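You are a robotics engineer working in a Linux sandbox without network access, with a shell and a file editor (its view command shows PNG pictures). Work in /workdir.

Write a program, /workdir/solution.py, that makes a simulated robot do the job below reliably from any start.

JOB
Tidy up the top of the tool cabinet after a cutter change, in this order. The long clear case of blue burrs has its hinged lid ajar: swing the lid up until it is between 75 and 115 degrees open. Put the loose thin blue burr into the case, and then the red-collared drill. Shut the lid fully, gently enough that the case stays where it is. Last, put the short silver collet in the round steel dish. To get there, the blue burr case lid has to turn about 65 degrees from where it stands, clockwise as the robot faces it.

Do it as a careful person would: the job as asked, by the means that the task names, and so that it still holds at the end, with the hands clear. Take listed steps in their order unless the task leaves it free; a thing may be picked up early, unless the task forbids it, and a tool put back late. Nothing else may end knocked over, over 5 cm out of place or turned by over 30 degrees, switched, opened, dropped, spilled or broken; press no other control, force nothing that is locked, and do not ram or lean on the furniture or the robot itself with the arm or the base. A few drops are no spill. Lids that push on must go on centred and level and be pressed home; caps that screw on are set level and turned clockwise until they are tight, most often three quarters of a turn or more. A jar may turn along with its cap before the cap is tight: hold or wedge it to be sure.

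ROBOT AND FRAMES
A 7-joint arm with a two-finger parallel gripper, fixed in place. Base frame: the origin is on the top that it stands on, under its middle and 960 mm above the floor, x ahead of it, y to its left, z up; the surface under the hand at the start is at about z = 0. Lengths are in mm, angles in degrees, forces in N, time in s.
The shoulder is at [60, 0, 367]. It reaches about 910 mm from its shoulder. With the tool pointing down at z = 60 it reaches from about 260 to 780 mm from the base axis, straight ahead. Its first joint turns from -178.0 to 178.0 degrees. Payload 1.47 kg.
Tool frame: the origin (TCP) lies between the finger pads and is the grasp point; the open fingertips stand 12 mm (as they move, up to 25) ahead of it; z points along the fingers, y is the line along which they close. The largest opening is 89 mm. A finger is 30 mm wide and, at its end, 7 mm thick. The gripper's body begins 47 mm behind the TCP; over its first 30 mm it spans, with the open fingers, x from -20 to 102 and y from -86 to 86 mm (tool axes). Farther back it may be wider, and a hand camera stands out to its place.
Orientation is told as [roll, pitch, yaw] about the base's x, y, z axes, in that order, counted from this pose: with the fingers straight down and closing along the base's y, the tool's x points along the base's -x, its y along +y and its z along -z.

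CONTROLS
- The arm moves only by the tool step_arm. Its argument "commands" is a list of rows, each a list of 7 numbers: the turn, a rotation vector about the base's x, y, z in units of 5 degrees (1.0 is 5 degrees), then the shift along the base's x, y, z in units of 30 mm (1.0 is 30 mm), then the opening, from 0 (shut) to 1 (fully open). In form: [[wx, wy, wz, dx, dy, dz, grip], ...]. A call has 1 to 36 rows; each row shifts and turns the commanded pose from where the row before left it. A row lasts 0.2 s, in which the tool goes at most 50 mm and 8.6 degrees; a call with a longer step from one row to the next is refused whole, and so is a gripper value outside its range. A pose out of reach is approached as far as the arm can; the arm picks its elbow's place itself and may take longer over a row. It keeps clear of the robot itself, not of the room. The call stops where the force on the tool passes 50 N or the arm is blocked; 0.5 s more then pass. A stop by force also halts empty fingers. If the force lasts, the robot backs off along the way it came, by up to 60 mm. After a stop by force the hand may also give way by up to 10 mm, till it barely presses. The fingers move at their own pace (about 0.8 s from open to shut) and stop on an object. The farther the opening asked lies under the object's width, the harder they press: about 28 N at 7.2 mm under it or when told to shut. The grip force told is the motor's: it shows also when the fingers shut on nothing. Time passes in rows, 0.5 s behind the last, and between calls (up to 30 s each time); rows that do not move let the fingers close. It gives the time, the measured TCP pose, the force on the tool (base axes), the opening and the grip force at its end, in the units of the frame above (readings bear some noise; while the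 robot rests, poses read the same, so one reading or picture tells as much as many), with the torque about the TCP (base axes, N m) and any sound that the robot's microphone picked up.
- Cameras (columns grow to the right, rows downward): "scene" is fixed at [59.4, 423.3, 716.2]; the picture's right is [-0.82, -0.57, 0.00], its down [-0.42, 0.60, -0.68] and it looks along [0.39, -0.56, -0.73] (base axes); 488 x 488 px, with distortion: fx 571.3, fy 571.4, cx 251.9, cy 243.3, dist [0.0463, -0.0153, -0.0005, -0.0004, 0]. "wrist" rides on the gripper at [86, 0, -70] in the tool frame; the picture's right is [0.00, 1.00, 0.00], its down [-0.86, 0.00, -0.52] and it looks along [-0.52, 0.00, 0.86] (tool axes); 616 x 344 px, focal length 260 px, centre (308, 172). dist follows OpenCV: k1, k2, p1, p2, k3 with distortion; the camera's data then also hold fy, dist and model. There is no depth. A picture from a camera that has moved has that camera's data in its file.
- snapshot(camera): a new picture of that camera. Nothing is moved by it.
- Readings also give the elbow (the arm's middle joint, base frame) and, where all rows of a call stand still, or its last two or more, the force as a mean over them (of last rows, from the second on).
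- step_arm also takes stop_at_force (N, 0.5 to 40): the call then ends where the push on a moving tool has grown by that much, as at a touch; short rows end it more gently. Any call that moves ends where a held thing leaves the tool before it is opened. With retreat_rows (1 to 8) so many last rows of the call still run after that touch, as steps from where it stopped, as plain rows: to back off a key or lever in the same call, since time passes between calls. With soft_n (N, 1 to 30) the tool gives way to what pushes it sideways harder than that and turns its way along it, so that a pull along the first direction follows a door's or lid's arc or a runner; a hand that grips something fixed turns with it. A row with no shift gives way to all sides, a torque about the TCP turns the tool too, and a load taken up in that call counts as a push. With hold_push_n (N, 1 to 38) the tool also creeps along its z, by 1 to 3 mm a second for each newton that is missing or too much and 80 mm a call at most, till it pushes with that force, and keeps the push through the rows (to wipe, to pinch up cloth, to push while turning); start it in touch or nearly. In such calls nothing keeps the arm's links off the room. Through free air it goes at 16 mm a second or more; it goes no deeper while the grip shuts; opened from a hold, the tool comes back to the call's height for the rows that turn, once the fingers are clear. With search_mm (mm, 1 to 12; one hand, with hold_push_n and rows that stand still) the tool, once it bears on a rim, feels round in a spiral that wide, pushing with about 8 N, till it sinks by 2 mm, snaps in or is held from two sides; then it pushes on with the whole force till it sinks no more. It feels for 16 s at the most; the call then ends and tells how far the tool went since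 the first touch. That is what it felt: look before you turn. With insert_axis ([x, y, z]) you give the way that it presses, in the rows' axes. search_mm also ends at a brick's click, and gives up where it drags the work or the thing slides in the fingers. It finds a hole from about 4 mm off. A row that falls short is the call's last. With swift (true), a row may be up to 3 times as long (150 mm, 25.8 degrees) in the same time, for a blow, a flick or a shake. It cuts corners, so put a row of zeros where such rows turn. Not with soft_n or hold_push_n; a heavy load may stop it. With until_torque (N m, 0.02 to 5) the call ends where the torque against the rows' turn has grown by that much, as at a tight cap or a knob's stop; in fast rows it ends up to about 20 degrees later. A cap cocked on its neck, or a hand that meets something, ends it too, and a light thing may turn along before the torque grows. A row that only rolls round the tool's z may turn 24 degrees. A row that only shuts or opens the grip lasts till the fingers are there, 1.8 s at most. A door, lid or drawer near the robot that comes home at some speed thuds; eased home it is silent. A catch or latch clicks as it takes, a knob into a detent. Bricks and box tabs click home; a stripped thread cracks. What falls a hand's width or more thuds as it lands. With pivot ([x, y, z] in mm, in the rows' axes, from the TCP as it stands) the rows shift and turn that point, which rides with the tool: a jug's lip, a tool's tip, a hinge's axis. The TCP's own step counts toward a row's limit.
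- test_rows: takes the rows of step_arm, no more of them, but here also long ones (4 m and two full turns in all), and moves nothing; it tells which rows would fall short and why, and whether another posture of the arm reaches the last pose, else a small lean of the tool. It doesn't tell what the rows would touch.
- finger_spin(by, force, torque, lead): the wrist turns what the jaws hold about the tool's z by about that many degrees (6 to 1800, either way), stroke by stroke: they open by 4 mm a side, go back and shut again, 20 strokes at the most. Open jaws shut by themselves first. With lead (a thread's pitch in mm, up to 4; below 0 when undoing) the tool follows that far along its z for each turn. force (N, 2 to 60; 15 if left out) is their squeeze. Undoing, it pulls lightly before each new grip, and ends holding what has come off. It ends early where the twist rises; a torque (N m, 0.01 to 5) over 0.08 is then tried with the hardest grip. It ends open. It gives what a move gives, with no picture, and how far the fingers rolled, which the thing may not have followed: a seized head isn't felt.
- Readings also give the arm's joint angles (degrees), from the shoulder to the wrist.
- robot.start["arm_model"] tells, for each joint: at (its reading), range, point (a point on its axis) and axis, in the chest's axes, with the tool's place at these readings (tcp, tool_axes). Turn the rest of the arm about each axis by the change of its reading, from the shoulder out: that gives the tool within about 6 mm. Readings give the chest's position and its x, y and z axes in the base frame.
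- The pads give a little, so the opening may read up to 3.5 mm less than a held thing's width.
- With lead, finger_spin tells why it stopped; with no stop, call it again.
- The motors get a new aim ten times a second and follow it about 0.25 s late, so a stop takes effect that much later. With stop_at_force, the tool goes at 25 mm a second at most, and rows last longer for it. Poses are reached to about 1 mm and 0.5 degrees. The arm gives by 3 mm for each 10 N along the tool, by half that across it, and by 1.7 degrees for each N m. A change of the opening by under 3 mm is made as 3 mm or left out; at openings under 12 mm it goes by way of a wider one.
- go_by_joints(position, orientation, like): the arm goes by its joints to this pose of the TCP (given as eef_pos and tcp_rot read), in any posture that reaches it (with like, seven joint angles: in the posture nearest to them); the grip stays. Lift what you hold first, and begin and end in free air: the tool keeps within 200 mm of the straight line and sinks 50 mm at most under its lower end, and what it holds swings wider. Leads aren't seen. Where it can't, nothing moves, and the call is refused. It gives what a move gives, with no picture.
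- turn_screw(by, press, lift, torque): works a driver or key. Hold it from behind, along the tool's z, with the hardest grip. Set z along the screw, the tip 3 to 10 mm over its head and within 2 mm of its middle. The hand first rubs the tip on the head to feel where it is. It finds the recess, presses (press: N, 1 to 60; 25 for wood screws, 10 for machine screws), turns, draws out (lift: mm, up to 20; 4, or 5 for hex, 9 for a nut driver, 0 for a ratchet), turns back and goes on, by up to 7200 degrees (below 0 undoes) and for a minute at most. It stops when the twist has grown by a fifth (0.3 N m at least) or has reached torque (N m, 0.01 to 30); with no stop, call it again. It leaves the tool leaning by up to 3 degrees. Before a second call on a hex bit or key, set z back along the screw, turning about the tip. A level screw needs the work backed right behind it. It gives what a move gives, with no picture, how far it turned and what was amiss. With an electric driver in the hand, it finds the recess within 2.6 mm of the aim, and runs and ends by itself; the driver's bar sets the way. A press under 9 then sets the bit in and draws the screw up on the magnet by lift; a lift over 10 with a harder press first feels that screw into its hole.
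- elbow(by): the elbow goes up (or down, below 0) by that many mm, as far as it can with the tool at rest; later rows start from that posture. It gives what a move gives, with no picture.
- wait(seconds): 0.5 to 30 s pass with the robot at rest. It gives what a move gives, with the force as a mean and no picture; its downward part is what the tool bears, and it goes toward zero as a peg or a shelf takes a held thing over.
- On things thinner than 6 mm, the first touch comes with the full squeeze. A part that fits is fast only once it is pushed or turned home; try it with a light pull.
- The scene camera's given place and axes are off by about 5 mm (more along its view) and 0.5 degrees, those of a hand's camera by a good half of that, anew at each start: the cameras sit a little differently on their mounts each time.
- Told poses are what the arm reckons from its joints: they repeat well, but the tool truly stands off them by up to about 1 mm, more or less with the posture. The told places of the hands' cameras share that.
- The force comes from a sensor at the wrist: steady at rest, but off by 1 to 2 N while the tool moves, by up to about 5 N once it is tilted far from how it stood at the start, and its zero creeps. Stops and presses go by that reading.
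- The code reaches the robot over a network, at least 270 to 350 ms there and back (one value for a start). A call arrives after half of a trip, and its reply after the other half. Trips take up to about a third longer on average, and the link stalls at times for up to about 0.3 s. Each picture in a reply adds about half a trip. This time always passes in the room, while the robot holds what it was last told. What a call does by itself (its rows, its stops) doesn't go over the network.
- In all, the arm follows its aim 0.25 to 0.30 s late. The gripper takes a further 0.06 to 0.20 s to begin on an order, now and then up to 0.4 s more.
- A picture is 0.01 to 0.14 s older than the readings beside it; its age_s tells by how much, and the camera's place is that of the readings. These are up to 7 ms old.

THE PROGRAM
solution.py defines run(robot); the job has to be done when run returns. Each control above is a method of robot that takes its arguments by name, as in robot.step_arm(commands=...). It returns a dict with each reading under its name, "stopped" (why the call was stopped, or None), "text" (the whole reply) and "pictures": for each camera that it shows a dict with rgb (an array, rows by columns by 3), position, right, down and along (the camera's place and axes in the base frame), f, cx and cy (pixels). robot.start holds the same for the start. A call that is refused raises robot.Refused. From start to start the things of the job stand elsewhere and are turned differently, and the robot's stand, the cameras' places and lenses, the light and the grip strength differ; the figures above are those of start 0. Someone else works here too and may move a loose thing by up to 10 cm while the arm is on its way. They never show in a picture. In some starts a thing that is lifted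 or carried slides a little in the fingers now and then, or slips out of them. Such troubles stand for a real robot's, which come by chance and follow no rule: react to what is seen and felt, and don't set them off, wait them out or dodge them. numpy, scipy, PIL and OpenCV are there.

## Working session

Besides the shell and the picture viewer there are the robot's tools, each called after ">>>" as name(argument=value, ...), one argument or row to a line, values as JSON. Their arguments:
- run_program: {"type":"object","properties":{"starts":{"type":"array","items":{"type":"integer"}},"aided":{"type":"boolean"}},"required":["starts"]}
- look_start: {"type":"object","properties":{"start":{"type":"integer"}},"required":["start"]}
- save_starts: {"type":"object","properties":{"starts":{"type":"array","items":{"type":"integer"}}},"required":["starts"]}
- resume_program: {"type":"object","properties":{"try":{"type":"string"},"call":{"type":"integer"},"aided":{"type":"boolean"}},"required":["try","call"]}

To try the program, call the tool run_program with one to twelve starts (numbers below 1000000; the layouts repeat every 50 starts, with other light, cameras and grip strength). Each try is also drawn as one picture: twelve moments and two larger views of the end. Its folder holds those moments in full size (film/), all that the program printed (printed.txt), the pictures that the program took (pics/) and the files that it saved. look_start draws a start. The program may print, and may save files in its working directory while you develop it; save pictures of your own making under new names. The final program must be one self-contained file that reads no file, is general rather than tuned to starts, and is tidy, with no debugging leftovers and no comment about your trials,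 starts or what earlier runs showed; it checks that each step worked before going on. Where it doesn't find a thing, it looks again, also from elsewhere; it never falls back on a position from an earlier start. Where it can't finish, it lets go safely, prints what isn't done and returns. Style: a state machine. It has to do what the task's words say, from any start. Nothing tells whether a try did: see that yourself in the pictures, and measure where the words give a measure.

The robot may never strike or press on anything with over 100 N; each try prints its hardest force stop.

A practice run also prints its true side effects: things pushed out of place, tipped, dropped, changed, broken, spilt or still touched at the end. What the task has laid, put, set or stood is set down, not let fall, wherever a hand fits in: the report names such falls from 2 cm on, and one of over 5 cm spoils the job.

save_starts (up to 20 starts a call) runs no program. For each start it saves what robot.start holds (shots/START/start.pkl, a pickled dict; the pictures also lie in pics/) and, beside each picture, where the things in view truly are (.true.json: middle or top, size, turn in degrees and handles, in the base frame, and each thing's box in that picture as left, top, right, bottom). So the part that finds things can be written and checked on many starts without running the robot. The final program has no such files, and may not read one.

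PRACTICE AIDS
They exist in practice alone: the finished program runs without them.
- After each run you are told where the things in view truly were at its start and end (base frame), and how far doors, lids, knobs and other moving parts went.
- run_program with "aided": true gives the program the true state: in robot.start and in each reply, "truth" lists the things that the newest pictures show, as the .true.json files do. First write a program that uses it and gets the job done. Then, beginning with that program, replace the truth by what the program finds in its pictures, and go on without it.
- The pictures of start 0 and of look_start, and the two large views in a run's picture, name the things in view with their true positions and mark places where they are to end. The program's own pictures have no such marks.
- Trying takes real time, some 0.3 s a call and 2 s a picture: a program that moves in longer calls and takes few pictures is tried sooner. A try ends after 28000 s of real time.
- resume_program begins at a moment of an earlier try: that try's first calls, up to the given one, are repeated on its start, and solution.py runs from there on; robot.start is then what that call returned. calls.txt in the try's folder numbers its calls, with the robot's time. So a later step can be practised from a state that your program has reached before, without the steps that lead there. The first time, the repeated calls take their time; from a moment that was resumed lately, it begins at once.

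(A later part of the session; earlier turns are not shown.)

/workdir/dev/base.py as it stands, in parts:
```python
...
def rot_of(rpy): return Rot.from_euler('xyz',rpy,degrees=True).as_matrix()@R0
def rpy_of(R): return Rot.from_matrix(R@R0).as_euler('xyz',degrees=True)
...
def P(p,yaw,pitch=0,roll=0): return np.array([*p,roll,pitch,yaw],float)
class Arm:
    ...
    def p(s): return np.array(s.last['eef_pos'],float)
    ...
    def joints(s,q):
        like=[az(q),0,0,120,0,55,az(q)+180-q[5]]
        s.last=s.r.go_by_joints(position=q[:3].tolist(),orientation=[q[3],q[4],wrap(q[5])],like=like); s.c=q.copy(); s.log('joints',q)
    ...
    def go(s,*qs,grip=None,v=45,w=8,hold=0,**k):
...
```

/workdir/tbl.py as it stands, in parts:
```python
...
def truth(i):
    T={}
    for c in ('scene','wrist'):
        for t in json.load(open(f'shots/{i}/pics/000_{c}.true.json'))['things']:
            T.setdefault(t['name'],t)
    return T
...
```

```bash
cd /workdir; cat dev/e3.py; cat dev/ov.py; cat /tmp/t.py; cat tbl.py
```

```text
def run(robot):
    a=Arm(robot)
    T=truth(robot.start)
    st={}
    def upd(L):
        T.update(truth(L)); report(L)
        st['c']=np.array(T['blue burr case']['centre'])*[1,1,0]; st['yaw']=T['blue burr case']['yaw']
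    upd(robot.start)
    W=lambda v:st['c']+rz(st['yaw'])@np.array(v,float)
    c,yaw=st['c'],st['yaw']
    psi=unwrap(yaw,c,180); sg=1 if abs(wrap(psi-yaw))<90 else -1
    def hook(phi,th,off=0,d=6):
        roll=-sg*th; R=rot_of([roll,0,psi])
        C=W([0,-26.7+52.3*np.cos(np.radians(phi)),8.2+52.3*np.sin(np.radians(phi))])
        return P(C-R@np.array([0,-sg*(7+off),25-d]),psi,0,roll)
    a.joints(P(W([0,60,250]),psi))
    a.go(grip=0)
    q=hook(30,45,6,-25); a.go(q+[0,0,40,0,0,0],q); 
    a.go(hook(30,45,6),v=6)
    th=lambda phi:np.interp(phi,[30,40,95],[45,45,0])
    a.go(hook(30,45,4),hook(30,45,2),*[hook(f,th(f)) for f in np.arange(30,98,2.5)])
    a.go(hook(97.5,0,12),v=6); a.by([0,0,50]); upd(a.shot('h5'))
    def pick(n,tag,yw,g=0.22):
        p=np.array(T[n]['centre'])*[1,1,0]
        a.go(P([*a.c[:2],110],a.c[5]),P(p+[0,0,110],yw),P(p+[0,0,70],yw),grip=g,hold=1); upd(a.shot(tag+'0'))
        p=np.array(T[n]['centre'])*[1,1,0]
        a.go(P(p+[0,0,32],yw),hold=1); upd(a.shot(tag+'1'))
        a.go(P(p+[0,0,20],yw),v=1.5,stop_at_force=2.5)
        a.by([0,0,0.5]); a.go(grip=0,hold=2); upd(a.shot(tag+'2'))
        a.by([0,0,25],v=8,hold=1); upd(a.shot(tag+'3'))
    for n,tag,d,x in (('2.1 mm blue burr','b',90,25.5),('red-collared drill','d',-90,32.7)):
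        p=T[n]['centre']; tip=T[n]['yaw']+d
        opts=[(unwrap(tip+k,p),unwrap(st['yaw']+90+k,c)) for k in (0,180)]
        g,r=min(opts,key=lambda o:max(abs(o[0]-az(p)-180),abs(o[1]-az(c)-180)))
        pick(n,tag,g)
        a.go(P([*a.c[:2],100],g),P(W([x,30,100]),r),P(W([x,0,60]),r),hold=1); upd(a.shot(tag+'4'))
        a.go(P(W([x,-2,35]),r),v=5,hold=1); upd(a.shot(tag+'5'))
        a.go(grip=0.15,hold=3); upd(a.shot(tag+'6'))
        a.by([0,0,15],v=5); a.go(P(W([0,10,100]),r),hold=1); upd(a.shot(tag+'7'))
    def push(phi,th,off=0,r=44):
        roll=sg*th; R=rot_of([roll,0,psi]); f=np.radians(phi); h=8+off
        C=W([0,-26.7+r*np.cos(f)-h*np.sin(f),8.2+r*np.sin(f)+h*np.cos(f)])
        return P(C-R@np.array([0,sg*7,25]),psi,0,roll)
    a.go(P(W([0,0,120]),psi),grip=0)
    q=push(95,25,10); a.go(q+[0,0,40,0,0,0],q)
    th=lambda phi:np.interp(phi,[0,60,95],[0,15,25])
    a.go(push(95,25,5),*[push(f,th(f)) for f in np.arange(95,59,-2.5)]); upd(a.shot('c0'))
    a.go(*[push(f,th(f)) for f in np.arange(57.5,29,-2.5)]); upd(a.shot('c1'))
    a.go(*[push(f,th(f)) for f in np.arange(27.5,9,-2.5)]); upd(a.shot('c2'))
    a.go(push(0,0,-3),v=1,stop_at_force=3); upd(a.shot('c3')); print(a.last['text'])
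    a.by([0,0,-4],v=0.5,stop_at_force=8); upd(a.shot('c4')); print(a.last['text'])
    a.by([0,0,70]); upd(a.shot('c5'))
    n='spare collet'; g=unwrap(T[n]['yaw']+90,T[n]['centre'],180)
    pick(n,'k',g,0.3)
    p=np.array(T['screw dish']['centre'])*[1,1,0]
    a.go(P([*a.c[:2],65],g),P(p+[0,0,65],g),hold=1); upd(a.shot('k4'))
    a.go(P(p+[0,0,22],g),v=3,stop_at_force=2.5); a.by([0,0,1]); a.go(grip=0.22,hold=3); upd(a.shot('k5'))
    a.by([0,0,80]);  upd(a.shot('k6'))
import pickle,cv2,numpy as np,sys
sys.path.insert(0,'/workdir/dev')
from base import *
def proj(p,X):
    X=np.asarray(X,float)-p['position']; z=X@p['along']
    return np.stack([p['cx']+p['f']*(X@p['right'])/z,p['cy']+p['f']*(X@p['down'])/z],-1)
def ray(p,uv):
    d=p['along']+(uv[0]-p['cx'])/p['f']*p['right']+(uv[1]-p['cy'])/p['f']*p['down']; return d/np.linalg.norm(d)
import sys; sys.path.insert(0,'/workdir/dev')
from ov import *
from scipy.optimize import least_squares
from scipy.ndimage import map_coordinates, gaussian_filter
P=[pickle.load(open(f'/workdir/runs/003_start0/v{k}.pkl','rb'))['pictures']['wrist'] for k in range(6)]
def cam(p,m):
    B=np.stack([p['right'],p['down'],p['along']],1)
    B2=B@Rot.from_rotvec(m[3:6],degrees=True).as_matrix()
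    return dict(p,position=p['position']+B@m[:3],right=B2[:,0],down=B2[:,1],along=B2[:,2])
names='x y yaw bx by bh lx l0 l1 lt lr'.split()
def boxes(q):
    x,y,yaw,bx,by,bh,lx,l0,l1,lt,lr=q
    B=np.array([[a*bx,b*by,c] for a in(-1,1) for b in(-1,1) for c in(0,bh)])
    a_=np.radians(29.9)
    L=np.array([[a*lx,-27+b*np.cos(a_)-c*np.sin(a_),8+b*np.sin(a_)+c*np.cos(a_)] for a in(-1,1) for b in(l0,l1) for c in(lr,lt)])
    return [X@rz(yaw).T+[x,y,0] for X in(B,L)]
ED=[(i,j) for i in range(8) for j in range(i) if bin(i^j).count('1')==1]
v=np.array([417,83,28,42,26,8,42,1,53,8,0,0,0,0,0,0,0],float)
for it,rng in enumerate((6,4,3,2,2,2)):
    obs=[]
    for k,p in enumerate(P):
        c=cam(p,v[11:]); g=gaussian_filter(p['rgb'].mean(2),0.5)
        U=[proj(c,X) for X in boxes(v[:11])]; H=[cv2.convexHull(u.astype(np.float32)) for u in U]
        for b in (0,1):
            for i,j in ED:
                d=U[b][j]-U[b][i]; n=np.array([d[1],-d[0]])/np.linalg.norm(d)
                s=(U[b]-U[b][i])@n
                if s.max()>1e-6 and s.min()<-1e-6: continue
                if s.max()>1e-6: n=-n
                for t in np.arange(2,np.linalg.norm(d)-1.5,2)/np.linalg.norm(d):
                    u=U[b][i]+t*d
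                    if cv2.pointPolygonTest(H[1-b],tuple(map(float,u)),True)>-2: continue
                    o=np.arange(-rng,rng+.01,.1); pts=u+o[:,None]*n
                    f=lambda a:map_coordinates(g,(pts+a*n).T[::-1],order=1)
                    e=f(-.5)-f(.5); obs.append((k,b,i,j,t,pts[e.argmax()],n))
    def res(v):
        U=[[proj(cam(p,v[11:]),X) for X in boxes(v[:11])] for p in P]
        r=[]
        for k,b,i,j,t,u,n in obs:
            d=U[k][b][j]-U[k][b][i]; nn=np.array([d[1],-d[0]])/np.linalg.norm(d)
            r.append((u-U[k][b][i])@nn)
        return np.r_[r,v[11:14]/3*.3,v[14:]/.3*.3]
    s=least_squares(res,v,loss='soft_l1',f_scale=.3); v=s.x
    print(dict(zip(names,v[:11].round(2).tolist())),v[11:].round(2),np.std(s.fun))
out=[]
for p in P:
    S=4; im=cv2.resize(p['rgb'][60:290,200:416,::-1],None,fx=S,fy=S,interpolation=cv2.INTER_CUBIC)
    for X in boxes(v[:11]):
        U=(proj(cam(p,v[11:]),X)-[200,60]+.5)*S
        for i,j in ED: cv2.line(im,tuple(U[i].astype(int)),tuple(U[j].astype(int)),(0,0,255),1)
    out.append(im)
cv2.imwrite('/tmp/a.png',np.vstack([np.hstack(out[1:3]),np.hstack(out[3:5])]))
import json,sys,pickle,numpy as np
def truth(i):
    T={}
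    for c in ('scene','wrist'):
        for t in json.load(open(f'shots/{i}/pics/000_{c}.true.json'))['things']:
            T.setdefault(t['name'],t)
    return T
if __name__=='__main__':
  for i in map(int,sys.argv[1:]):
    T=truth(i)
    s=pickle.load(open(f'shots/{i}/start.pkl','rb'))
    f=lambda n:(tuple(int(v) for v in T[n]['centre'][:2])+(int(T[n].get('yaw',0)),)) if n in T else None
    print(i,'eef',[int(v) for v in s['eef_pos']],'case',f('blue burr case'),'burr',f('2.1 mm blue burr'),'drill',f('red-collared drill'),'collet',f('spare collet'),'dish',f('screw dish'),T['blue burr case lid']['now'],'J',[int(v) for v in s['joint angles']], [int(v) for v in s['chest position']])
```

>>> run_program(
  starts=[0],
  aided=true,
)

```text
start 0: the program ran to its end; ended at 143 s after 83 calls; force stops 0; side effects: none; picture: runs/009_start0/film.png
truly, at the start (base frame, mm): blue burr case lid middle [420.0, 77.0, 28.0], turned to 29.9 degrees (shut 0.0, open 175.0); 2.1 mm blue burr middle [430.0, 220.0, 1.0], turned 180.0 degrees; blue burr case middle [417.0, 83.0, 7.0], turned 28.0 degrees; red-collared drill middle [350.0, 220.0, 3.0], turned 180.0 degrees; spare collet middle [350.0, -11.0, 5.0], turned 180.0 degrees; screw dish middle [487.0, -110.0, 11.0], turned -12.0 degrees; 1.8 mm blue burr middle [435.0, 88.0, 7.0], turned 28.0 degrees; 1.7 mm blue burr middle [429.0, 84.0, 7.0], turned 28.0 degrees; 1.6 mm blue burr middle [422.0, 81.0, 7.0], turned 28.0 degrees; 1.5 mm blue burr middle [416.0, 78.0, 7.0], turned 28.0 degrees; 1.4 mm blue burr middle [409.0, 74.0, 7.0], turned 28.0 degrees; 1.2 mm blue burr middle [403.0, 71.0, 7.0], turned 28.0 degrees; collared gold burr middle [396.0, 67.0, 7.0], turned 28.0 degrees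; 1.0 mm blue burr middle [390.0, 64.0, 7.0], turned 28.0 degrees; spare nut middle [484.0, -87.0, 4.0], turned 8.0 degrees; spare nut middle [470.0, -96.0, 4.0], turned -12.0 degrees
truly, at the end (base frame, mm): blue burr case lid middle [437.0, 43.0, 34.0], turned to 98.0 degrees (shut 0.0, open 175.0); 2.1 mm blue burr middle [430.0, 220.0, 1.0], turned 180.0 degrees; blue burr case middle [422.0, 77.0, 7.0], turned 24.0 degrees; red-collared drill middle [350.0, 220.0, 3.0], turned 180.0 degrees; spare collet middle [350.0, -11.0, 5.0], turned 180.0 degrees; screw dish middle [487.0, -110.0, 11.0], turned -12.0 degrees; 1.8 mm blue burr middle [441.0, 81.0, 7.0], turned 24.0 degrees; 1.7 mm blue burr middle [434.0, 78.0, 7.0], turned 24.0 degrees; 1.6 mm blue burr middle [427.0, 75.0, 7.0], turned 24.0 degrees; 1.5 mm blue burr middle [421.0, 72.0, 7.0], turned 24.0 degrees; 1.4 mm blue burr middle [414.0, 69.0, 7.0], turned 24.0 degrees; 1.2 mm blue burr middle [407.0, 66.0, 7.0], turned 24.0 degrees; collared gold burr middle [400.0, 63.0, 7.0], turned 24.0 degrees; spare nut middle [484.0, -87.0, 4.0], turned 8.0 degrees; 1.0 mm blue burr middle [394.0, 60.0, 7.0], turned 24.0 degrees; spare nut middle [470.0, -96.0, 4.0], turned -12.0 degrees
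truly, parts that move: blue burr case lid turns from 0 (shut) to 175 (open) degrees: 29.9 at the start, 29.9 to 98 on the way, 98 at the end; top tool cabinet drawer slides from 0 (shut) to 375 (open) mm: 0 at the start, 0 to 0 on the way, 0 at the end
     urr case [[417.0, 83.0, 7.0], 28.0, 0] | case lid [[420.0, 77.0, 28.0], 29.9]
joints [388.8, 136.0, 250.0, 0.0, 0.0, 208.0] -> [388.4, 136.1, 249.4] [-0.2, 0.1, -152.0] F [0.1, 0.3, -0.3] gap 88.8 0.1 J [24, -15, -1, 147, 0, 48, -5] t 3.5 None [] []
go [388.8, 136.0, 250.0, 0.0, 0.0, 208.0] -> [388.5, 136.1, 249.6] [-0.2, 0.1, -151.9] F [0.0, 0.1, -0.3] gap 0.0 22.5 J [24, -15, -1, 147, 0, 48, -5] t 5.4 None [] []
     urr case [[418.0, 81.0, 7.0], 28.0, 0] | case lid [[431.0, 55.0, 36.0], 81.0]
8 15
     urr case [[418.0, 81.0, 7.0], 28.0, 0] | case lid [[431.0, 55.0, 36.0], 81.0]
8 10
     urr case [[418.0, 81.0, 7.0], 28.0, 0] | case lid [[431.0, 55.0, 36.0], 81.0]
8 5
     urr case [[418.0, 81.0, 7.0], 28.0, 0] | case lid [[431.0, 55.0, 36.0], 81.0]
8 1
     urr case [[419.0, 80.0, 7.0], 26.0, 0] | case lid [[433.0, 52.0, 36.0], 84.4]
8 -2
     urr case [[421.0, 78.0, 7.0], 24.0, 0] | case lid [[435.0, 48.0, 35.0], 88.0]
0 15
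     urr case [[421.0, 78.0, 7.0], 24.0, 0] | case lid [[435.0, 48.0, 35.0], 88.0]
0 10
     urr case [[421.0, 78.0, 7.0], 24.0, 0] | case lid [[435.0, 48.0, 35.0], 88.0]
0 5
     urr case [[421.0, 78.0, 7.0], 24.0, 0] | case lid [[436.0, 46.0, 35.0], 92.2]
0 1
     urr case [[421.0, 78.0, 7.0], 24.0, 0] | case lid [[436.0, 45.0, 34.0], 95.2]
0 -2
     urr case [[422.0, 77.0, 7.0], 24.0, 0] | case lid [[437.0, 43.0, 34.0], 98.0]
z at 540 [539.7 100.2  24.3]
z at 560 [560.1 100.   34.4]
z at 580 [580.4 100.9  26.6]
h 2 [575.9  99.3  33.1]
h 8 [576.6  99.6  27.9]
h 14 [583.2 100.   20.9]
h 20 [583.4 100.   14.6]
h 26 [583.1 100.2   8.5]
h 32 [583.2  99.4   3.6]
h 38 [583.1 100.7  -3.3]
h 44 [585.  100.4  -7.7]
h 50 [592.6  99.7 -15.6]
h 56 [595.6  99.4 -18. ]
h 62 [619.9 100.1 -26.6]
```

```bash
cd /workdir; python3 tbl.py $(seq 0 39) | cut -c1-170; python3 - <<'E'
import pickle,cv2,numpy as np
ims=[pickle.load(open(f'shots/{i}/start.pkl','rb'))['pictures']['scene']['rgb'][:,:,::-1] for i in range(12,24)]
cv2.imwrite('/tmp/a.png',np.vstack([np.hstack(ims[k*4:k*4+4]) for k in range(3)]))
E
```

```text
0 eef [437, 92, 300] case (417, 83, 28) burr (430, 220, 180) drill (350, 220, 180) collet (350, -11, 180) dish (487, -110, -12) 29.9 J [88, -37, -65, 133, -36, 68, -136] 
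1 eef [462, -22, 295] case (393, 181, 21) burr (430, 270, 180) drill (350, 270, 180) collet (350, 39, 180) dish (463, -39, -128) 29.9 J [86, 59, -109, 128, 54, 84, 133] [
2 eef [507, -164, 274] case (332, 177, 135) burr (380, 270, 180) drill (300, 270, 180) collet (300, 39, 180) dish (290, -38, 179) 29.9 J [2, 5, -22, 120, 2, 54, 158] [0, 
3 eef [338, 390, 290] case (412, 152, 86) burr (430, 220, 180) drill (350, 220, 180) collet (350, -11, 180) dish (518, -67, 151) 29.9 J [49, 4, 5, 118, 0, 57, -125] [0, 0
4 eef [300, -411, 342] case (189, -381, -40) burr (270, -430, 90) drill (270, -350, 90) collet (39, -350, 90) dish (79, -223, -71) 29.9 J [-60, 0, 0, 113, 0, 65, 120] [0,
5 eef [468, 256, 255] case (347, 178, -84) burr (380, 270, 180) drill (300, 270, 180) collet (300, 39, 180) dish (383, -24, 66) 29.9 J [7, 7, 25, 120, -4, 52, -144] [0, 0
6 eef [461, -41, 266] case (406, 179, 147) burr (430, 270, 180) drill (350, 270, 180) collet (350, 39, 180) dish (444, -57, 122) 29.9 J [79, -43, -75, 133, -45, 68, -150]
7 eef [460, -47, 276] case (410, 181, -114) burr (430, 270, 180) drill (350, 270, 180) collet (350, 39, 180) dish (502, 31, 157) 29.9 J [-94, -51, 73, 131, 50, 75, 133] [
8 eef [193, 416, 280] case (388, 127, 141) burr (430, 270, 180) drill (350, 270, 180) collet (350, 39, 180) dish (509, 131, 70) 29.9 J [66, -3, 6, 128, 0, 54, -108] [0, 0
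9 eef [177, 475, 264] case (350, 149, 0) burr (380, 270, 180) drill (300, 270, 180) collet (300, 39, 180) dish (197, -49, 149) 29.9 J [69, 7, 6, 118, -1, 54, -102] [0, 0,
10 eef [411, 341, 340] case (383, 123, 142) burr (430, 220, 180) drill (350, 220, 180) collet (350, -11, 180) dish (465, 1, -152) 29.9 J [37, 3, 7, 110, 0, 65, -135] [0, 
11 eef [211, 415, 268] case (395, 137, -27) burr (430, 220, 180) drill (350, 220, -180) collet (350, -11, -180) dish (497, -43, 123) 29.9 J [64, -1, 5, 128, 0, 52, -110] 
12 eef [234, 310, 266] case (421, 178, -117) burr (430, 270, 180) drill (350, 270, 180) collet (350, 39, 180) dish (515, -31, -140) 29.9 J [53, -17, 7, 145, 2, 52, -121] 
13 eef [414, -205, 322] case (323, -173, 174) burr (460, -78, 135) drill (403, -21, 135) collet (240, -185, 135) dish (109, -191, 20) 29.9 J [-38, -11, 7, 129, 1, 61, 148
14 eef [416, 200, 320] case (373, 186, -18) burr (380, 270, 180) drill (300, 270, 180) collet (300, 39, 180) dish (466, 5, 82) 29.9 J [58, -12, -27, 129, -6, 61, -145] [0
15 eef [359, 130, 318] case (402, 205, -177) burr (430, 270, 180) drill (350, 270, 180) collet (350, 39, 180) dish (456, 64, 126) 29.9 J [56, -31, -28, 144, -16, 65, -141
16 eef [459, 56, 328] case (398, 180, -141) burr (430, 270, 180) drill (350, 270, 180) collet (350, 39, 180) dish (261, 42, 81) 29.9 J [88, -41, -66, 127, -38, 75, -139] 
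17 eef [455, 278, 289] case (411, 195, -93) burr (430, 270, 180) drill (350, 270, 180) collet (350, 39, 180) dish (494, 77, 10) 29.9 J [18, 5, 17, 117, -1, 57, -143] [0, 
18 eef [258, -279, 294] case (363, -203, 112) burr (495, -113, 135) drill (438, -57, 135) collet (275, -220, 135) dish (131, -199, -142) 29.9 J [-59, -22, 4, 144, 1, 58, 
19 eef [461, -36, 298] case (405, 125, -121) burr (430, 220, 180) drill (350, 220, 180) collet (350, -11, 180) dish (389, -111, -73) 29.9 J [83, 60, -109, 128, 54, 85, 13
20 eef [392, 308, 304] case (201, 385, -115) burr (113, 495, -135) drill (56, 438, -135) collet (220, 275, -135) dish (283, 455, -44) 29.9 J [37, -1, 5, 122, 0, 59, -137]
21 eef [460, 46, 270] case (357, 135, 145) burr (380, 270, 180) drill (300, 270, 180) collet (300, 39, 180) dish (466, 0, 53) 29.9 J [85, -31, -72, 134, -34, 61, -146] [0
22 eef [332, 268, 313] case (392, 159, -163) burr (430, 270, 180) drill (350, 270, 180) collet (350, 39, 180) dish (514, 116, 151) 29.9 J [39, -16, 5, 135, 1, 60, -136] [
23 eef [458, 61, 265] case (332, -233, -164) burr (460, -148, 135) drill (403, -92, 135) collet (240, -255, 135) dish (326, -405, 18) 29.9 J [86, -29, -72, 134, -33, 59, 
24 eef [528, 80, 243] case (400, 173, -94) burr (430, 270, 180) drill (350, 270, -180) collet (350, 39, -180) dish (520, 115, 163) 29.9 J [-65, 39, 85, 120, -45, 64, -138
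25 eef [474, -190, 309] case (388, 135, 151) burr (430, 270, 180) drill (350, 270, 180) collet (350, 39, 180) dish (317, -45, -74) 29.9 J [-26, -1, 2, 121, 0, 59, 155] [0
26 eef [440, -147, 293] case (340, 74, -162) burr (380, 220, 180) drill (300, 220, 180) collet (300, -11, 180) dish (463, 153, 146) 29.9 J [-48, -10, 26, 132, 5, 56, 154]
27 eef [355, 129, 332] case (399, 180, 42) burr (430, 270, 180) drill (350, 270, 180) collet (350, 39, 180) dish (494, 21, -25) 29.9 J [56, -33, -27, 142, -16, 68, -141] 
28 eef [410, 213, 321] case (394, 122, -153) burr (430, 270, 180) drill (350, 270, 180) collet (350, 39, 180) dish (297, -40, 96) 29.9 J [55, -11, -22, 129, -5, 61, -144]
29 eef [444, 130, 337] case (394, 120, 30) burr (430, 270, 180) drill (350, 270, 180) collet (350, 39, 180) dish (484, 11, -2) 29.9 J [95, -34, -64, 126, -32, 73, -133] [
30 eef [236, 339, 250] case (410, 150, -90) burr (430, 270, 180) drill (350, 270, 180) collet (350, 39, 180) dish (305, 141, 133) 29.9 J [55, -10, 7, 141, 1, 48, -118] [0
31 eef [422, -189, 317] case (345, 112, -143) burr (380, 270, 180) drill (300, 270, 180) collet (300, 39, 180) dish (370, -49, -71) 29.9 J [-39, -11, 11, 130, 2, 60, 150]
32 eef [158, 374, 241] case (360, 150, -90) burr (380, 270, 180) drill (300, 270, 180) collet (300, 39, 180) dish (448, -11, 136) 29.9 J [69, -8, 6, 141, 1, 47, -105] [0,
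33 eef [516, -133, 263] case (344, 110, 73) burr (380, 270, 180) drill (300, 270, 180) collet (300, 39, 180) dish (439, -42, -174) 29.9 J [59, 47, -91, 117, 50, 72, 127] 
34 eef [219, 416, 323] case (364, 199, -67) burr (380, 270, 180) drill (300, 270, 180) collet (300, 39, 180) dish (269, -59, 69) 29.9 J [62, -4, 6, 122, 0, 62, -111] [0, 
35 eef [461, 39, 281] case (411, 34, 76) burr (430, 170, 180) drill (350, 170, 180) collet (350, -61, 180) dish (251, -82, -39) 29.9 J [84, -34, -71, 132, -36, 64, -145] 
36 eef [353, 387, 285] case (292, 268, -175) burr (254, 354, -135) drill (198, 297, -135) collet (361, 134, -135) dish (349, 23, -90) 29.9 J [47, 5, 5, 117, 0, 57, -126] 
37 eef [427, 319, 341] case (345, 110, 117) burr (380, 270, 180) drill (300, 270, 180) collet (300, 39, 180) dish (463, -21, 142) 29.9 J [33, 2, 7, 111, 0, 65, -138] [0, 
38 eef [461, 32, 285] case (357, 127, 31) burr (380, 270, 180) drill (300, 270, 180) collet (300, 39, 180) dish (464, -21, 24) 29.9 J [83, -35, -70, 132, -36, 65, -146] [
39 eef [155, 321, 307] case (401, 189, 101) burr (430, 270, 180) drill (350, 270, 180) collet (350, 39, 180) dish (502, 9, -73) 29.9 J [66, -25, 6, 144, 3, 60, -109] [0, 
```

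View /tmp/a.png

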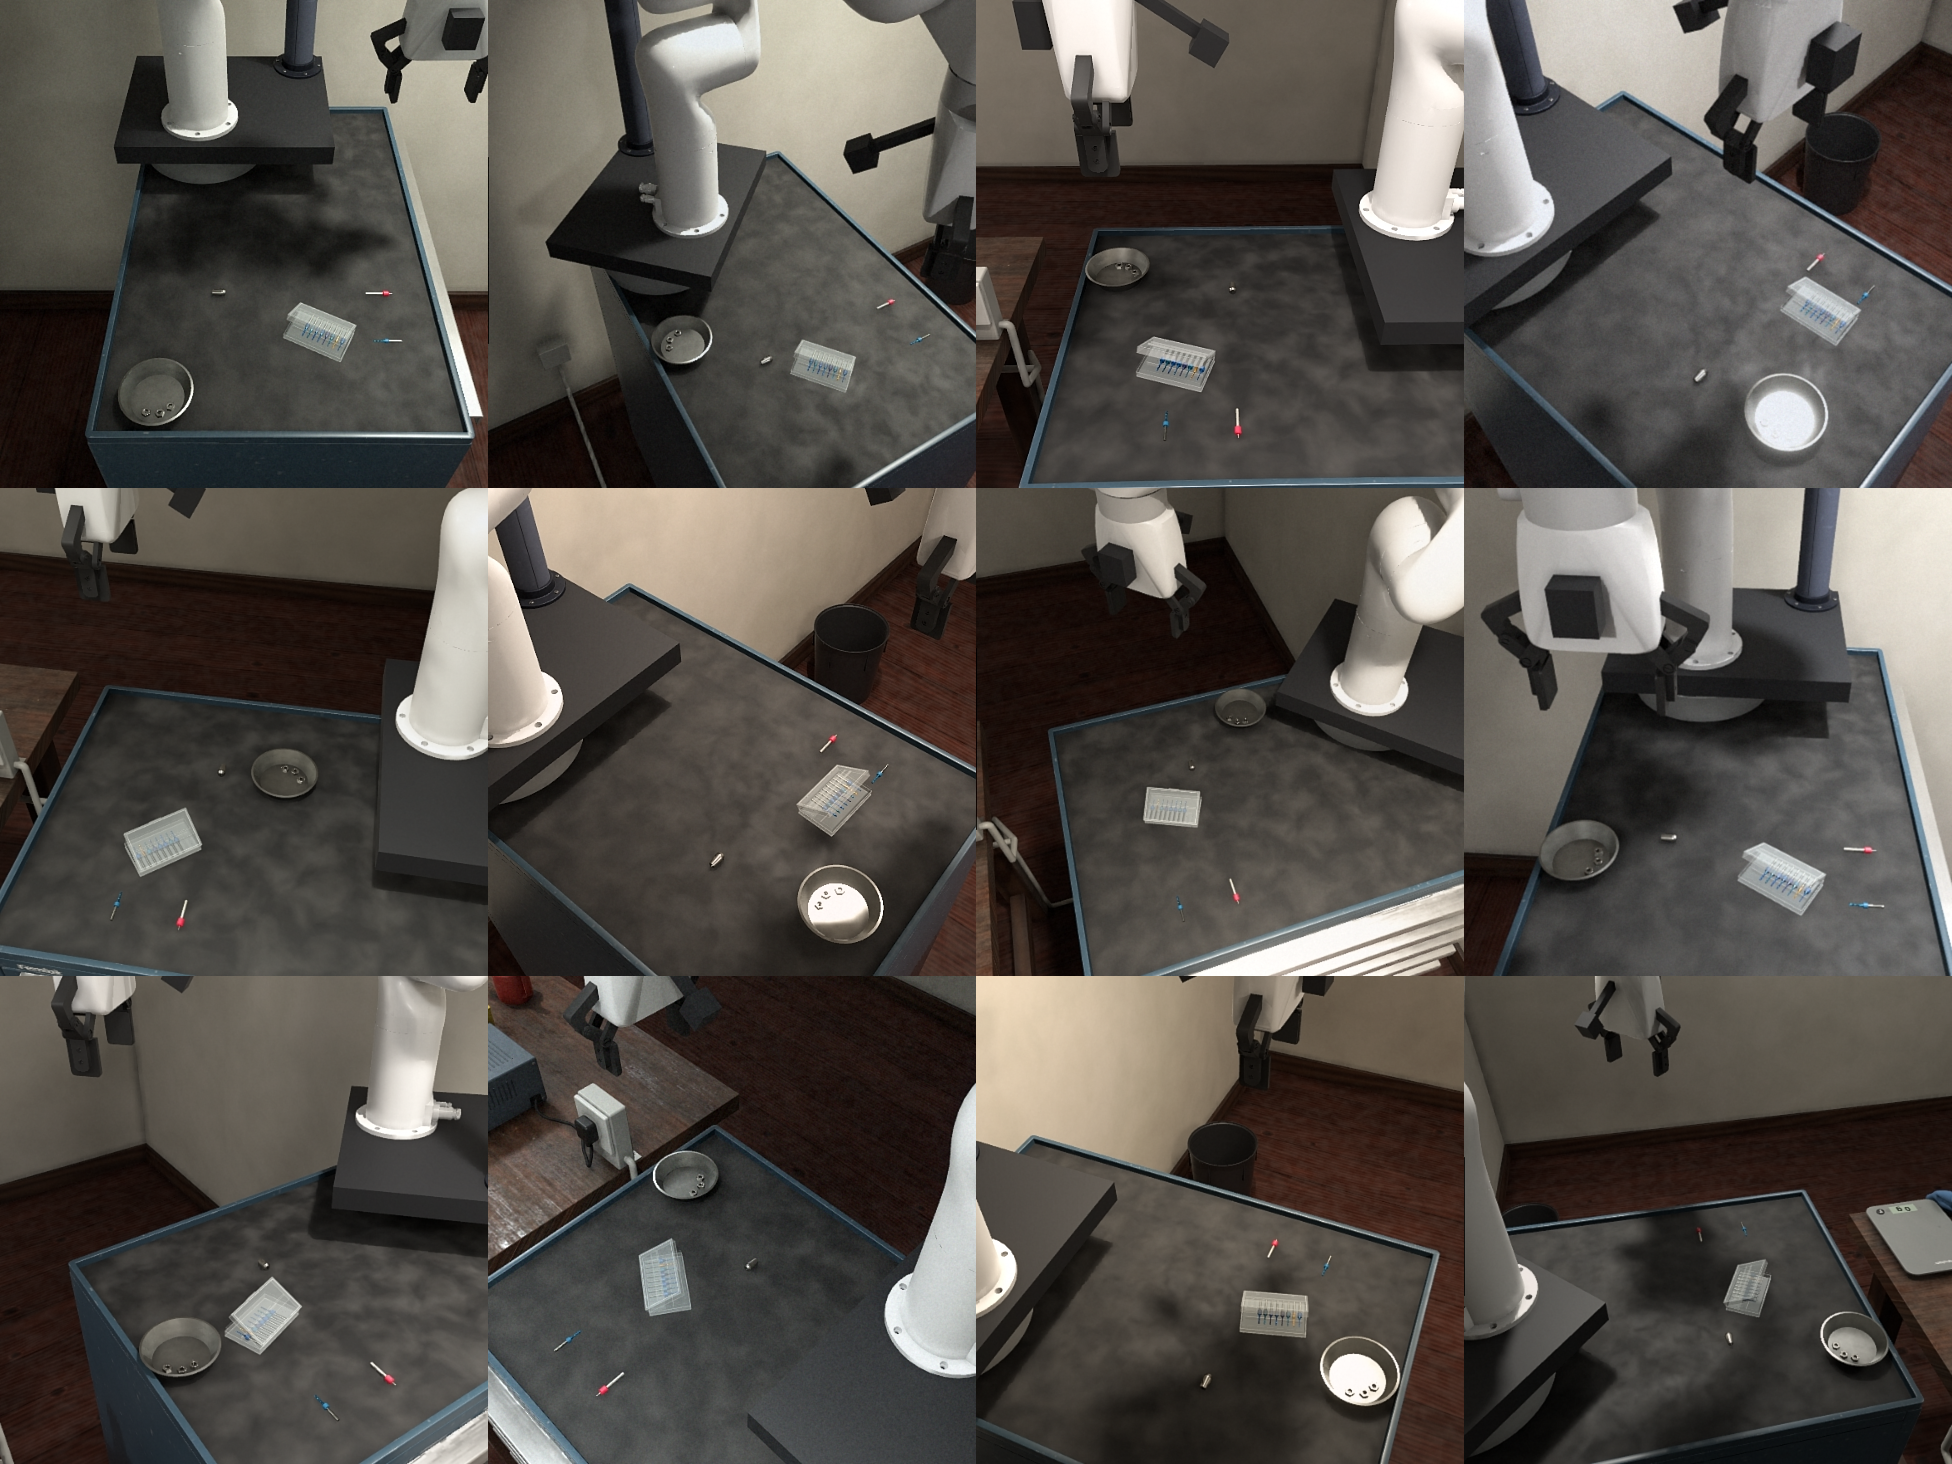

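```bash
cd /workdir; python3 - <<'E'
import pickle,numpy as np,json
from tbl import truth
s=pickle.load(open('shots/0/start.pkl','rb'))
print(json.dumps(s['arm_model']))
print(s.keys())
for i in range(0,40):
    T=truth(i); s=pickle.load(open(f'shots/{i}/start.pkl','rb')); p=s['pictures']['scene']; w=s['pictures']['wrist']
    o=np.array(p['position']); a=np.array(p['along'])
    aim=lambda z:(o+a*(z-o[2])/a[2])[:2].round()
    N=['blue burr case','2.1 mm blue burr','red-collared drill','spare collet','screw dish']
    c=np.mean([T[n]['centre'] for n in N],0)[:2].round()
    print(i,[T[n]['centre'][2] for n in N],[T[n]['size'] for n in N] if i<4 else '',aim(0),aim(100),c,round(w['f']),w['cx'],w['cy'],[round(v) for v in s['chest position']], w.get('dist'))
E
```

```text
{"at": [88.39, -37.7, -65.09, 133.64, -36.47, 68.93, -136.28], "range": [[-175.0, 175.0], [-116.0, 118.0], [-175.0, 175.0], [-3.0, 181.0], [-175.0, 175.0], [-95.0, 178.0], [-175.0, 175.0]], "point": [[60.0, 0.0, 0.0], [60.0, 0.0, 0.0], [55.0, -179.1, 231.9], [103.0, -163.0, 245.4], [382.2, 39.9, 180.4], [382.2, 39.9, 180.4], [437.1, 92.4, 83.3]], "axis": [[0.0, 0.0, 1.0], [-0.9996, 0.0282, 0.0], [-0.0172, -0.6113, 0.7912], [-0.4008, 0.7292, 0.5546], [0.6748, 0.6444, -0.3597], [-0.6906, 0.7232, 0.0001], [-0.0001, 0.0, -1.0]], "slides": [false, false, false, false, false, false, false], "tcp": [437.1, 92.4, -66.5], "tool_axes": [[-1.0, 0.0008, 0.0001], [0.0008, 1.0, 0.0], [-0.0001, 0.0, -1.0]]}
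dict_keys(['stopped', 'text', 'clock', 'eef_pos', 'tcp_rot', 'wrist_force', 'moment', 'finger_gap', 'gripper_force', 'joint angles', 'elbow', 'chest position', 'chest axes', 'pictures', 'arm_model'])
0 [7.0, 1.0, 3.0, 5.0, 11.0] [[84.0, 52.0, 14.0], [3.0, 3.0, 38.0], [7.0, 6.0, 38.0], [11.0, 10.0, 18.0], [91.0, 91.0, 21.0]] [ 442. -127.] [388. -50.] [407.  80.] 260 308.0 172.0 [0, 0, 367] None
1 [7.0, 1.0, 3.0, 5.0, 11.0] [[84.0, 52.0, 14.0], [3.0, 3.0, 38.0], [7.0, 6.0, 38.0], [11.0, 10.0, 18.0], [91.0, 91.0, 21.0]] [122.  43.] [285.  74.] [397. 144.] 260 308.0 172.0 [0, 0, 367] None
2 [7.0, 1.0, 3.0, 5.0, 11.0] [[84.0, 52.0, 14.0], [3.0, 3.0, 38.0], [7.0, 6.0, 38.0], [11.0, 10.0, 18.0], [91.0, 91.0, 21.0]] [166. -40.] [232.  65.] [320. 144.] 260 308.0 172.0 [0, 0, 367] None
3 [7.0, 1.0, 3.0, 5.0, 11.0] [[84.0, 52.0, 14.0], [3.0, 3.0, 38.0], [7.0, 6.0, 38.0], [11.0, 10.0, 18.0], [91.0, 91.0, 21.0]] [253. 138.] [301.  85.] [412. 103.] 260 308.0 172.0 [0, 0, 367] None
4 [7.0, 1.0, 3.0, 5.0, 11.0]  [ 290. -152.] [ 208. -168.] [ 169. -347.] 260 308.0 172.0 [0, 0, 367] None
5 [7.0, 1.0, 3.0, 5.0, 11.0]  [169. 182.] [248. 109.] [342. 147.] 260 308.0 172.0 [0, 0, 367] None
6 [7.0, 1.0, 3.0, 5.0, 11.0]  [ 572. -103.] [449.   9.] [396. 140.] 260 308.0 172.0 [0, 0, 367] None
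7 [7.0, 1.0, 3.0, 5.0, 11.0]  [ 461. -134.] [380.   7.] [408. 158.] 260 308.0 172.0 [0, 0, 367] None
8 [7.0, 1.0, 3.0, 5.0, 11.0]  [151. 359.] [248. 236.] [405. 167.] 260 308.0 172.0 [0, 0, 367] None
9 [7.0, 1.0, 3.0, 5.0, 11.0]  [-11. 228.] [ 67. 131.] [305. 136.] 260 308.0 172.0 [0, 0, 367] None
10 [7.0, 1.0, 3.0, 5.0, 11.0]  [221. 208.] [292. 141.] [396. 111.] 260 308.0 172.0 [0, 0, 367] None
11 [7.0, 1.0, 3.0, 5.0, 11.0]  [215. 168.] [259. 111.] [404. 105.] 260 308.0 172.0 [0, 0, 367] None
12 [7.0, 1.0, 3.0, 5.0, 11.0]  [249.  86.] [344.  86.] [413. 145.] 260 308.0 172.0 [0, 0, 367] None
13 [7.0, 1.0, 3.0, 5.0, 11.0]  [125.  46.] [154. -55.] [ 307. -130.] 260 308.0 172.0 [0, 0, 367] None
14 [7.0, 1.0, 3.0, 5.0, 11.0]  [306. -77.] [310.  62.] [364. 154.] 260 308.0 172.0 [0, 0, 367] None
15 [7.0, 1.0, 3.0, 5.0, 11.0]  [225. 191.] [281. 128.] [398. 170.] 260 308.0 172.0 [0, 0, 367] None
16 [7.0, 1.0, 3.0, 5.0, 11.0]  [320. -36.] [303.  65.] [358. 160.] 260 308.0 172.0 [0, 0, 367] None
17 [7.0, 1.0, 3.0, 5.0, 11.0]  [254. 207.] [309. 139.] [407. 170.] 260 308.0 172.0 [0, 0, 367] None
18 [7.0, 1.0, 3.0, 5.0, 11.0]  [ 179. -198.] [ 250. -163.] [ 340. -158.] 260 308.0 172.0 [0, 0, 367] None
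19 [7.0, 1.0, 3.0, 5.0, 11.0]  [128.  28.] [255.  37.] [385.  89.] 260 308.0 172.0 [0, 0, 367] None
20 [7.0, 1.0, 3.0, 5.0, 11.0]  [251. 173.] [223. 317.] [175. 410.] 260 308.0 172.0 [0, 0, 367] None
21 [7.0, 1.0, 3.0, 5.0, 11.0]  [373.  -7.] [316.  52.] [361. 143.] 260 308.0 172.0 [0, 0, 367] None
22 [7.0, 1.0, 3.0, 5.0, 11.0]  [269. 293.] [307. 204.] [407. 171.] 260 308.0 172.0 [0, 0, 367] None
23 [7.0, 1.0, 3.0, 5.0, 11.0]  [453. -94.] [ 353. -159.] [ 352. -227.] 260 308.0 172.0 [0, 0, 367] None
24 [7.0, 1.0, 3.0, 5.0, 11.0]  [268.  36.] [346.  93.] [410. 173.] 260 308.0 172.0 [0, 0, 367] None
25 [7.0, 1.0, 3.0, 5.0, 11.0]  [ 283. -100.] [363.  -2.] [367. 134.] 260 308.0 172.0 [0, 0, 367] None
26 [7.0, 1.0, 3.0, 5.0, 11.0]  [263. -22.] [302.  81.] [357. 131.] 260 308.0 172.0 [0, 0, 367] None
27 [7.0, 1.0, 3.0, 5.0, 11.0]  [181.  53.] [312.  92.] [405. 156.] 260 308.0 172.0 [0, 0, 367] None
28 [7.0, 1.0, 3.0, 5.0, 11.0]  [105. 149.] [203.  88.] [364. 132.] 260 308.0 172.0 [0, 0, 367] None
29 [7.0, 1.0, 3.0, 5.0, 11.0]  [352. -32.] [318.  58.] [402. 142.] 260 308.0 172.0 [0, 0, 367] None
30 [7.0, 1.0, 3.0, 5.0, 11.0]  [194. 221.] [247. 175.] [369. 174.] 260 308.0 172.0 [0, 0, 367] None
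31 [7.0, 1.0, 3.0, 5.0, 11.0]  [146.  52.] [222.  35.] [339. 128.] 260 308.0 172.0 [0, 0, 367] None
32 [7.0, 1.0, 3.0, 5.0, 11.0]  [169. -45.] [237.  94.] [358. 144.] 260 308.0 172.0 [0, 0, 367] None
33 [7.0, 1.0, 3.0, 5.0, 11.0]  [177. -46.] [263. -15.] [353. 129.] 260 308.0 172.0 [0, 0, 367] None
34 [7.0, 1.0, 3.0, 5.0, 11.0]  [ 93. 144.] [182. 128.] [323. 144.] 260 308.0 172.0 [0, 0, 367] None
35 [7.0, 1.0, 3.0, 5.0, 11.0]  [185.  61.] [199.   0.] [358.  46.] 260 308.0 172.0 [0, 0, 367] None
36 [7.0, 1.0, 3.0, 5.0, 11.0]  [521. 113.] [386. 164.] [291. 215.] 260 308.0 172.0 [0, 0, 367] None
37 [7.0, 1.0, 3.0, 5.0, 11.0]  [139.  39.] [255.  85.] [358. 134.] 260 308.0 172.0 [0, 0, 367] None
38 [7.0, 1.0, 3.0, 5.0, 11.0]  [332. -63.] [287.  46.] [360. 137.] 260 308.0 172.0 [0, 0, 367] None
39 [7.0, 1.0, 3.0, 5.0, 11.0]  [237. 245.] [283. 167.] [407. 155.] 260 308.0 172.0 [0, 0, 367] None
```

```bash
cd /workdir; python3 - <<'E'
import pickle,numpy as np,json,cv2,sys
sys.path.insert(0,'dev')
from ov import *
print({tuple(pickle.load(open(f'shots/{i}/start.pkl','rb'))['arm_model']['point'][0]) for i in range(40)})
out=[]
for i in (9,4,35,16,13,18):
    p=pickle.load(open(f'shots/{i}/start.pkl','rb'))['pictures']['scene']
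    xs,ys=np.meshgrid(np.arange(-300,350,1.),np.arange(300,-300,-1.))
    X=np.stack([xs,ys,xs*0+100],-1)-p['position']; z=X@p['along']
    u,v=X@p['right']/z,X@p['down']/z; r2=u*u+v*v; k=1+p['dist'][0]*r2+p['dist'][1]*r2*r2
    im=cv2.remap(p['rgb'][:,:,::-1],(p['cx']+p['f']*u*k).astype('f4'),(p['cy']+p['fy']*v*k).astype('f4'),cv2.INTER_LINEAR)
    im=(255*(im/255.)**.6).astype('u1')
    for g in range(-300,350,50):
        cv2.line(im,(g+300,0),(g+300,8 if g else 600),(0,255,0));cv2.line(im,(0,300-g),(8 if g else 650,300-g),(0,255,0))
    out.append(im)
cv2.imwrite('/tmp/a.png',np.vstack([np.hstack(out[:3]),np.hstack(out[3:])]))
E
```

```text
{(60.0, 0.0, 0.0)}
```

View /tmp/a.png

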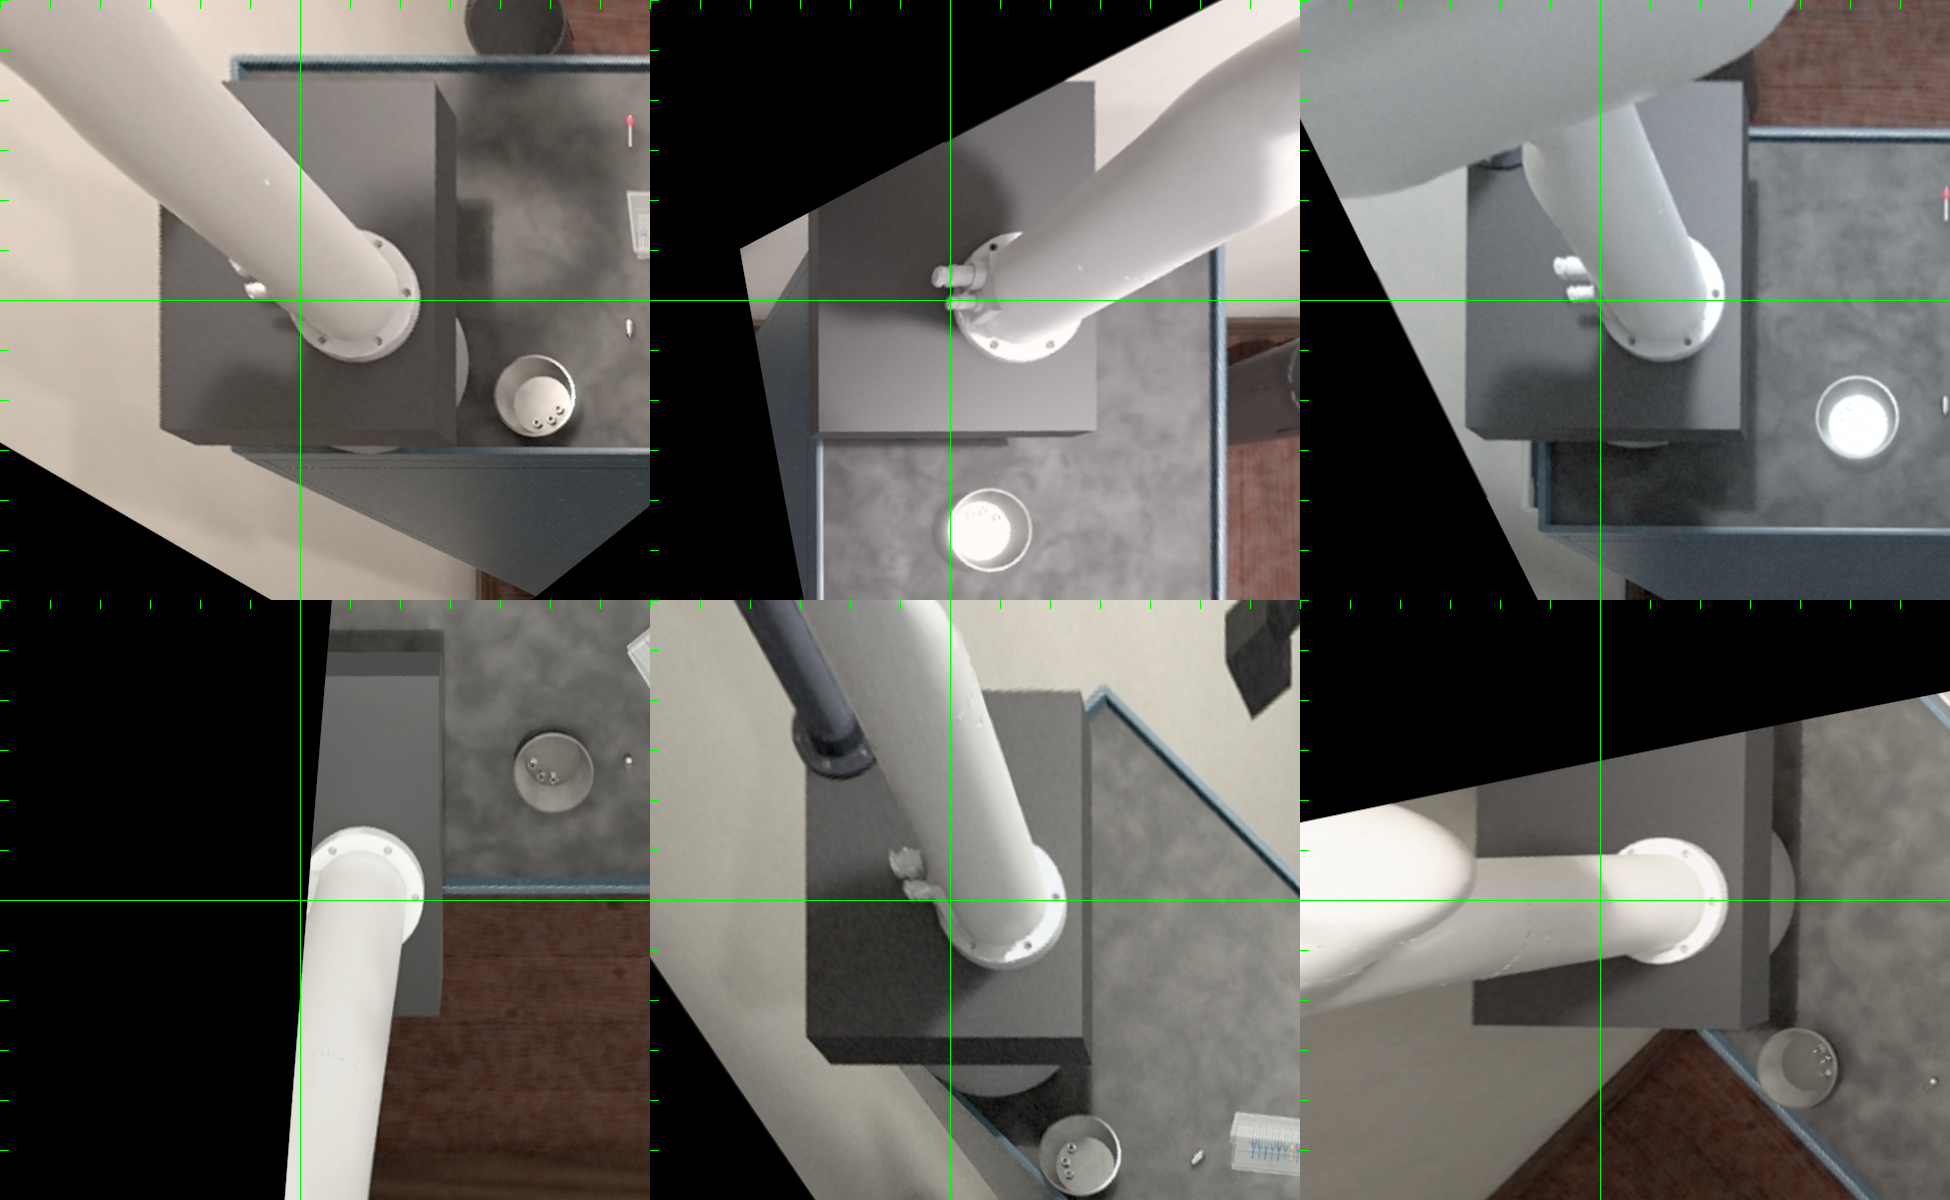

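```bash
cd /workdir; sed -i 's/^def az(p): .*/def az(p): return np.degrees(np.arctan2(p[1],p[0]-60))/' dev/base.py; cat > dev/e6.py <<'E'
def run(robot):
    a=Arm(robot)
    a.joints(P([400,0,250],180)); a.go(grip=0.12)
    def test(*qs):
        rows=[];u=a.c
        for x in qs:
            rv=Rot.from_matrix(rot_of(x[3:])@rot_of(u[3:]).T).as_rotvec(degrees=True)
            rows.append([*(rv/5).tolist(),*((x-u)[:3]/30).tolist(),float(a.grip)]); u=x
        return robot.test_rows(commands=rows)
    r=test(P([330,0,50],180),P([300,0,32],180)); print(r)
    r=test(P([330,0,50],180),P([200,0,32],180)); print(r)
    for yaw in (180,270):
      for x in (300,280,260,240,220,200,190):
        for t in (0,10,20,30,40):
            R=Rot.from_euler('y',t,degrees=True).as_matrix()@rot_of([0,0,yaw]); e=rpy_of(R)
            r=test(np.r_[380,0,60,e],np.r_[x,0,32,e]); print(yaw,x,t,R[:,2].round(2),r['text'][:150].replace('\n','|'))
    for yaw in (90,270):
      for x in (420,390,360,330,300):
        for t in (-45,-35,-25):
            R=Rot.from_euler('y',t,degrees=True).as_matrix()@rot_of([0,0,yaw]); e=rpy_of(R)
            r=test(P([450,0,120],yaw),np.r_[450,0,100,e],np.r_[x,0,50,e]); print(yaw,x,t,R[:,2].round(2),r['text'][:150].replace('\n','|'))
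E
cat dev/base.py dev/e6.py > solution.py
```

```text
(no output)
```

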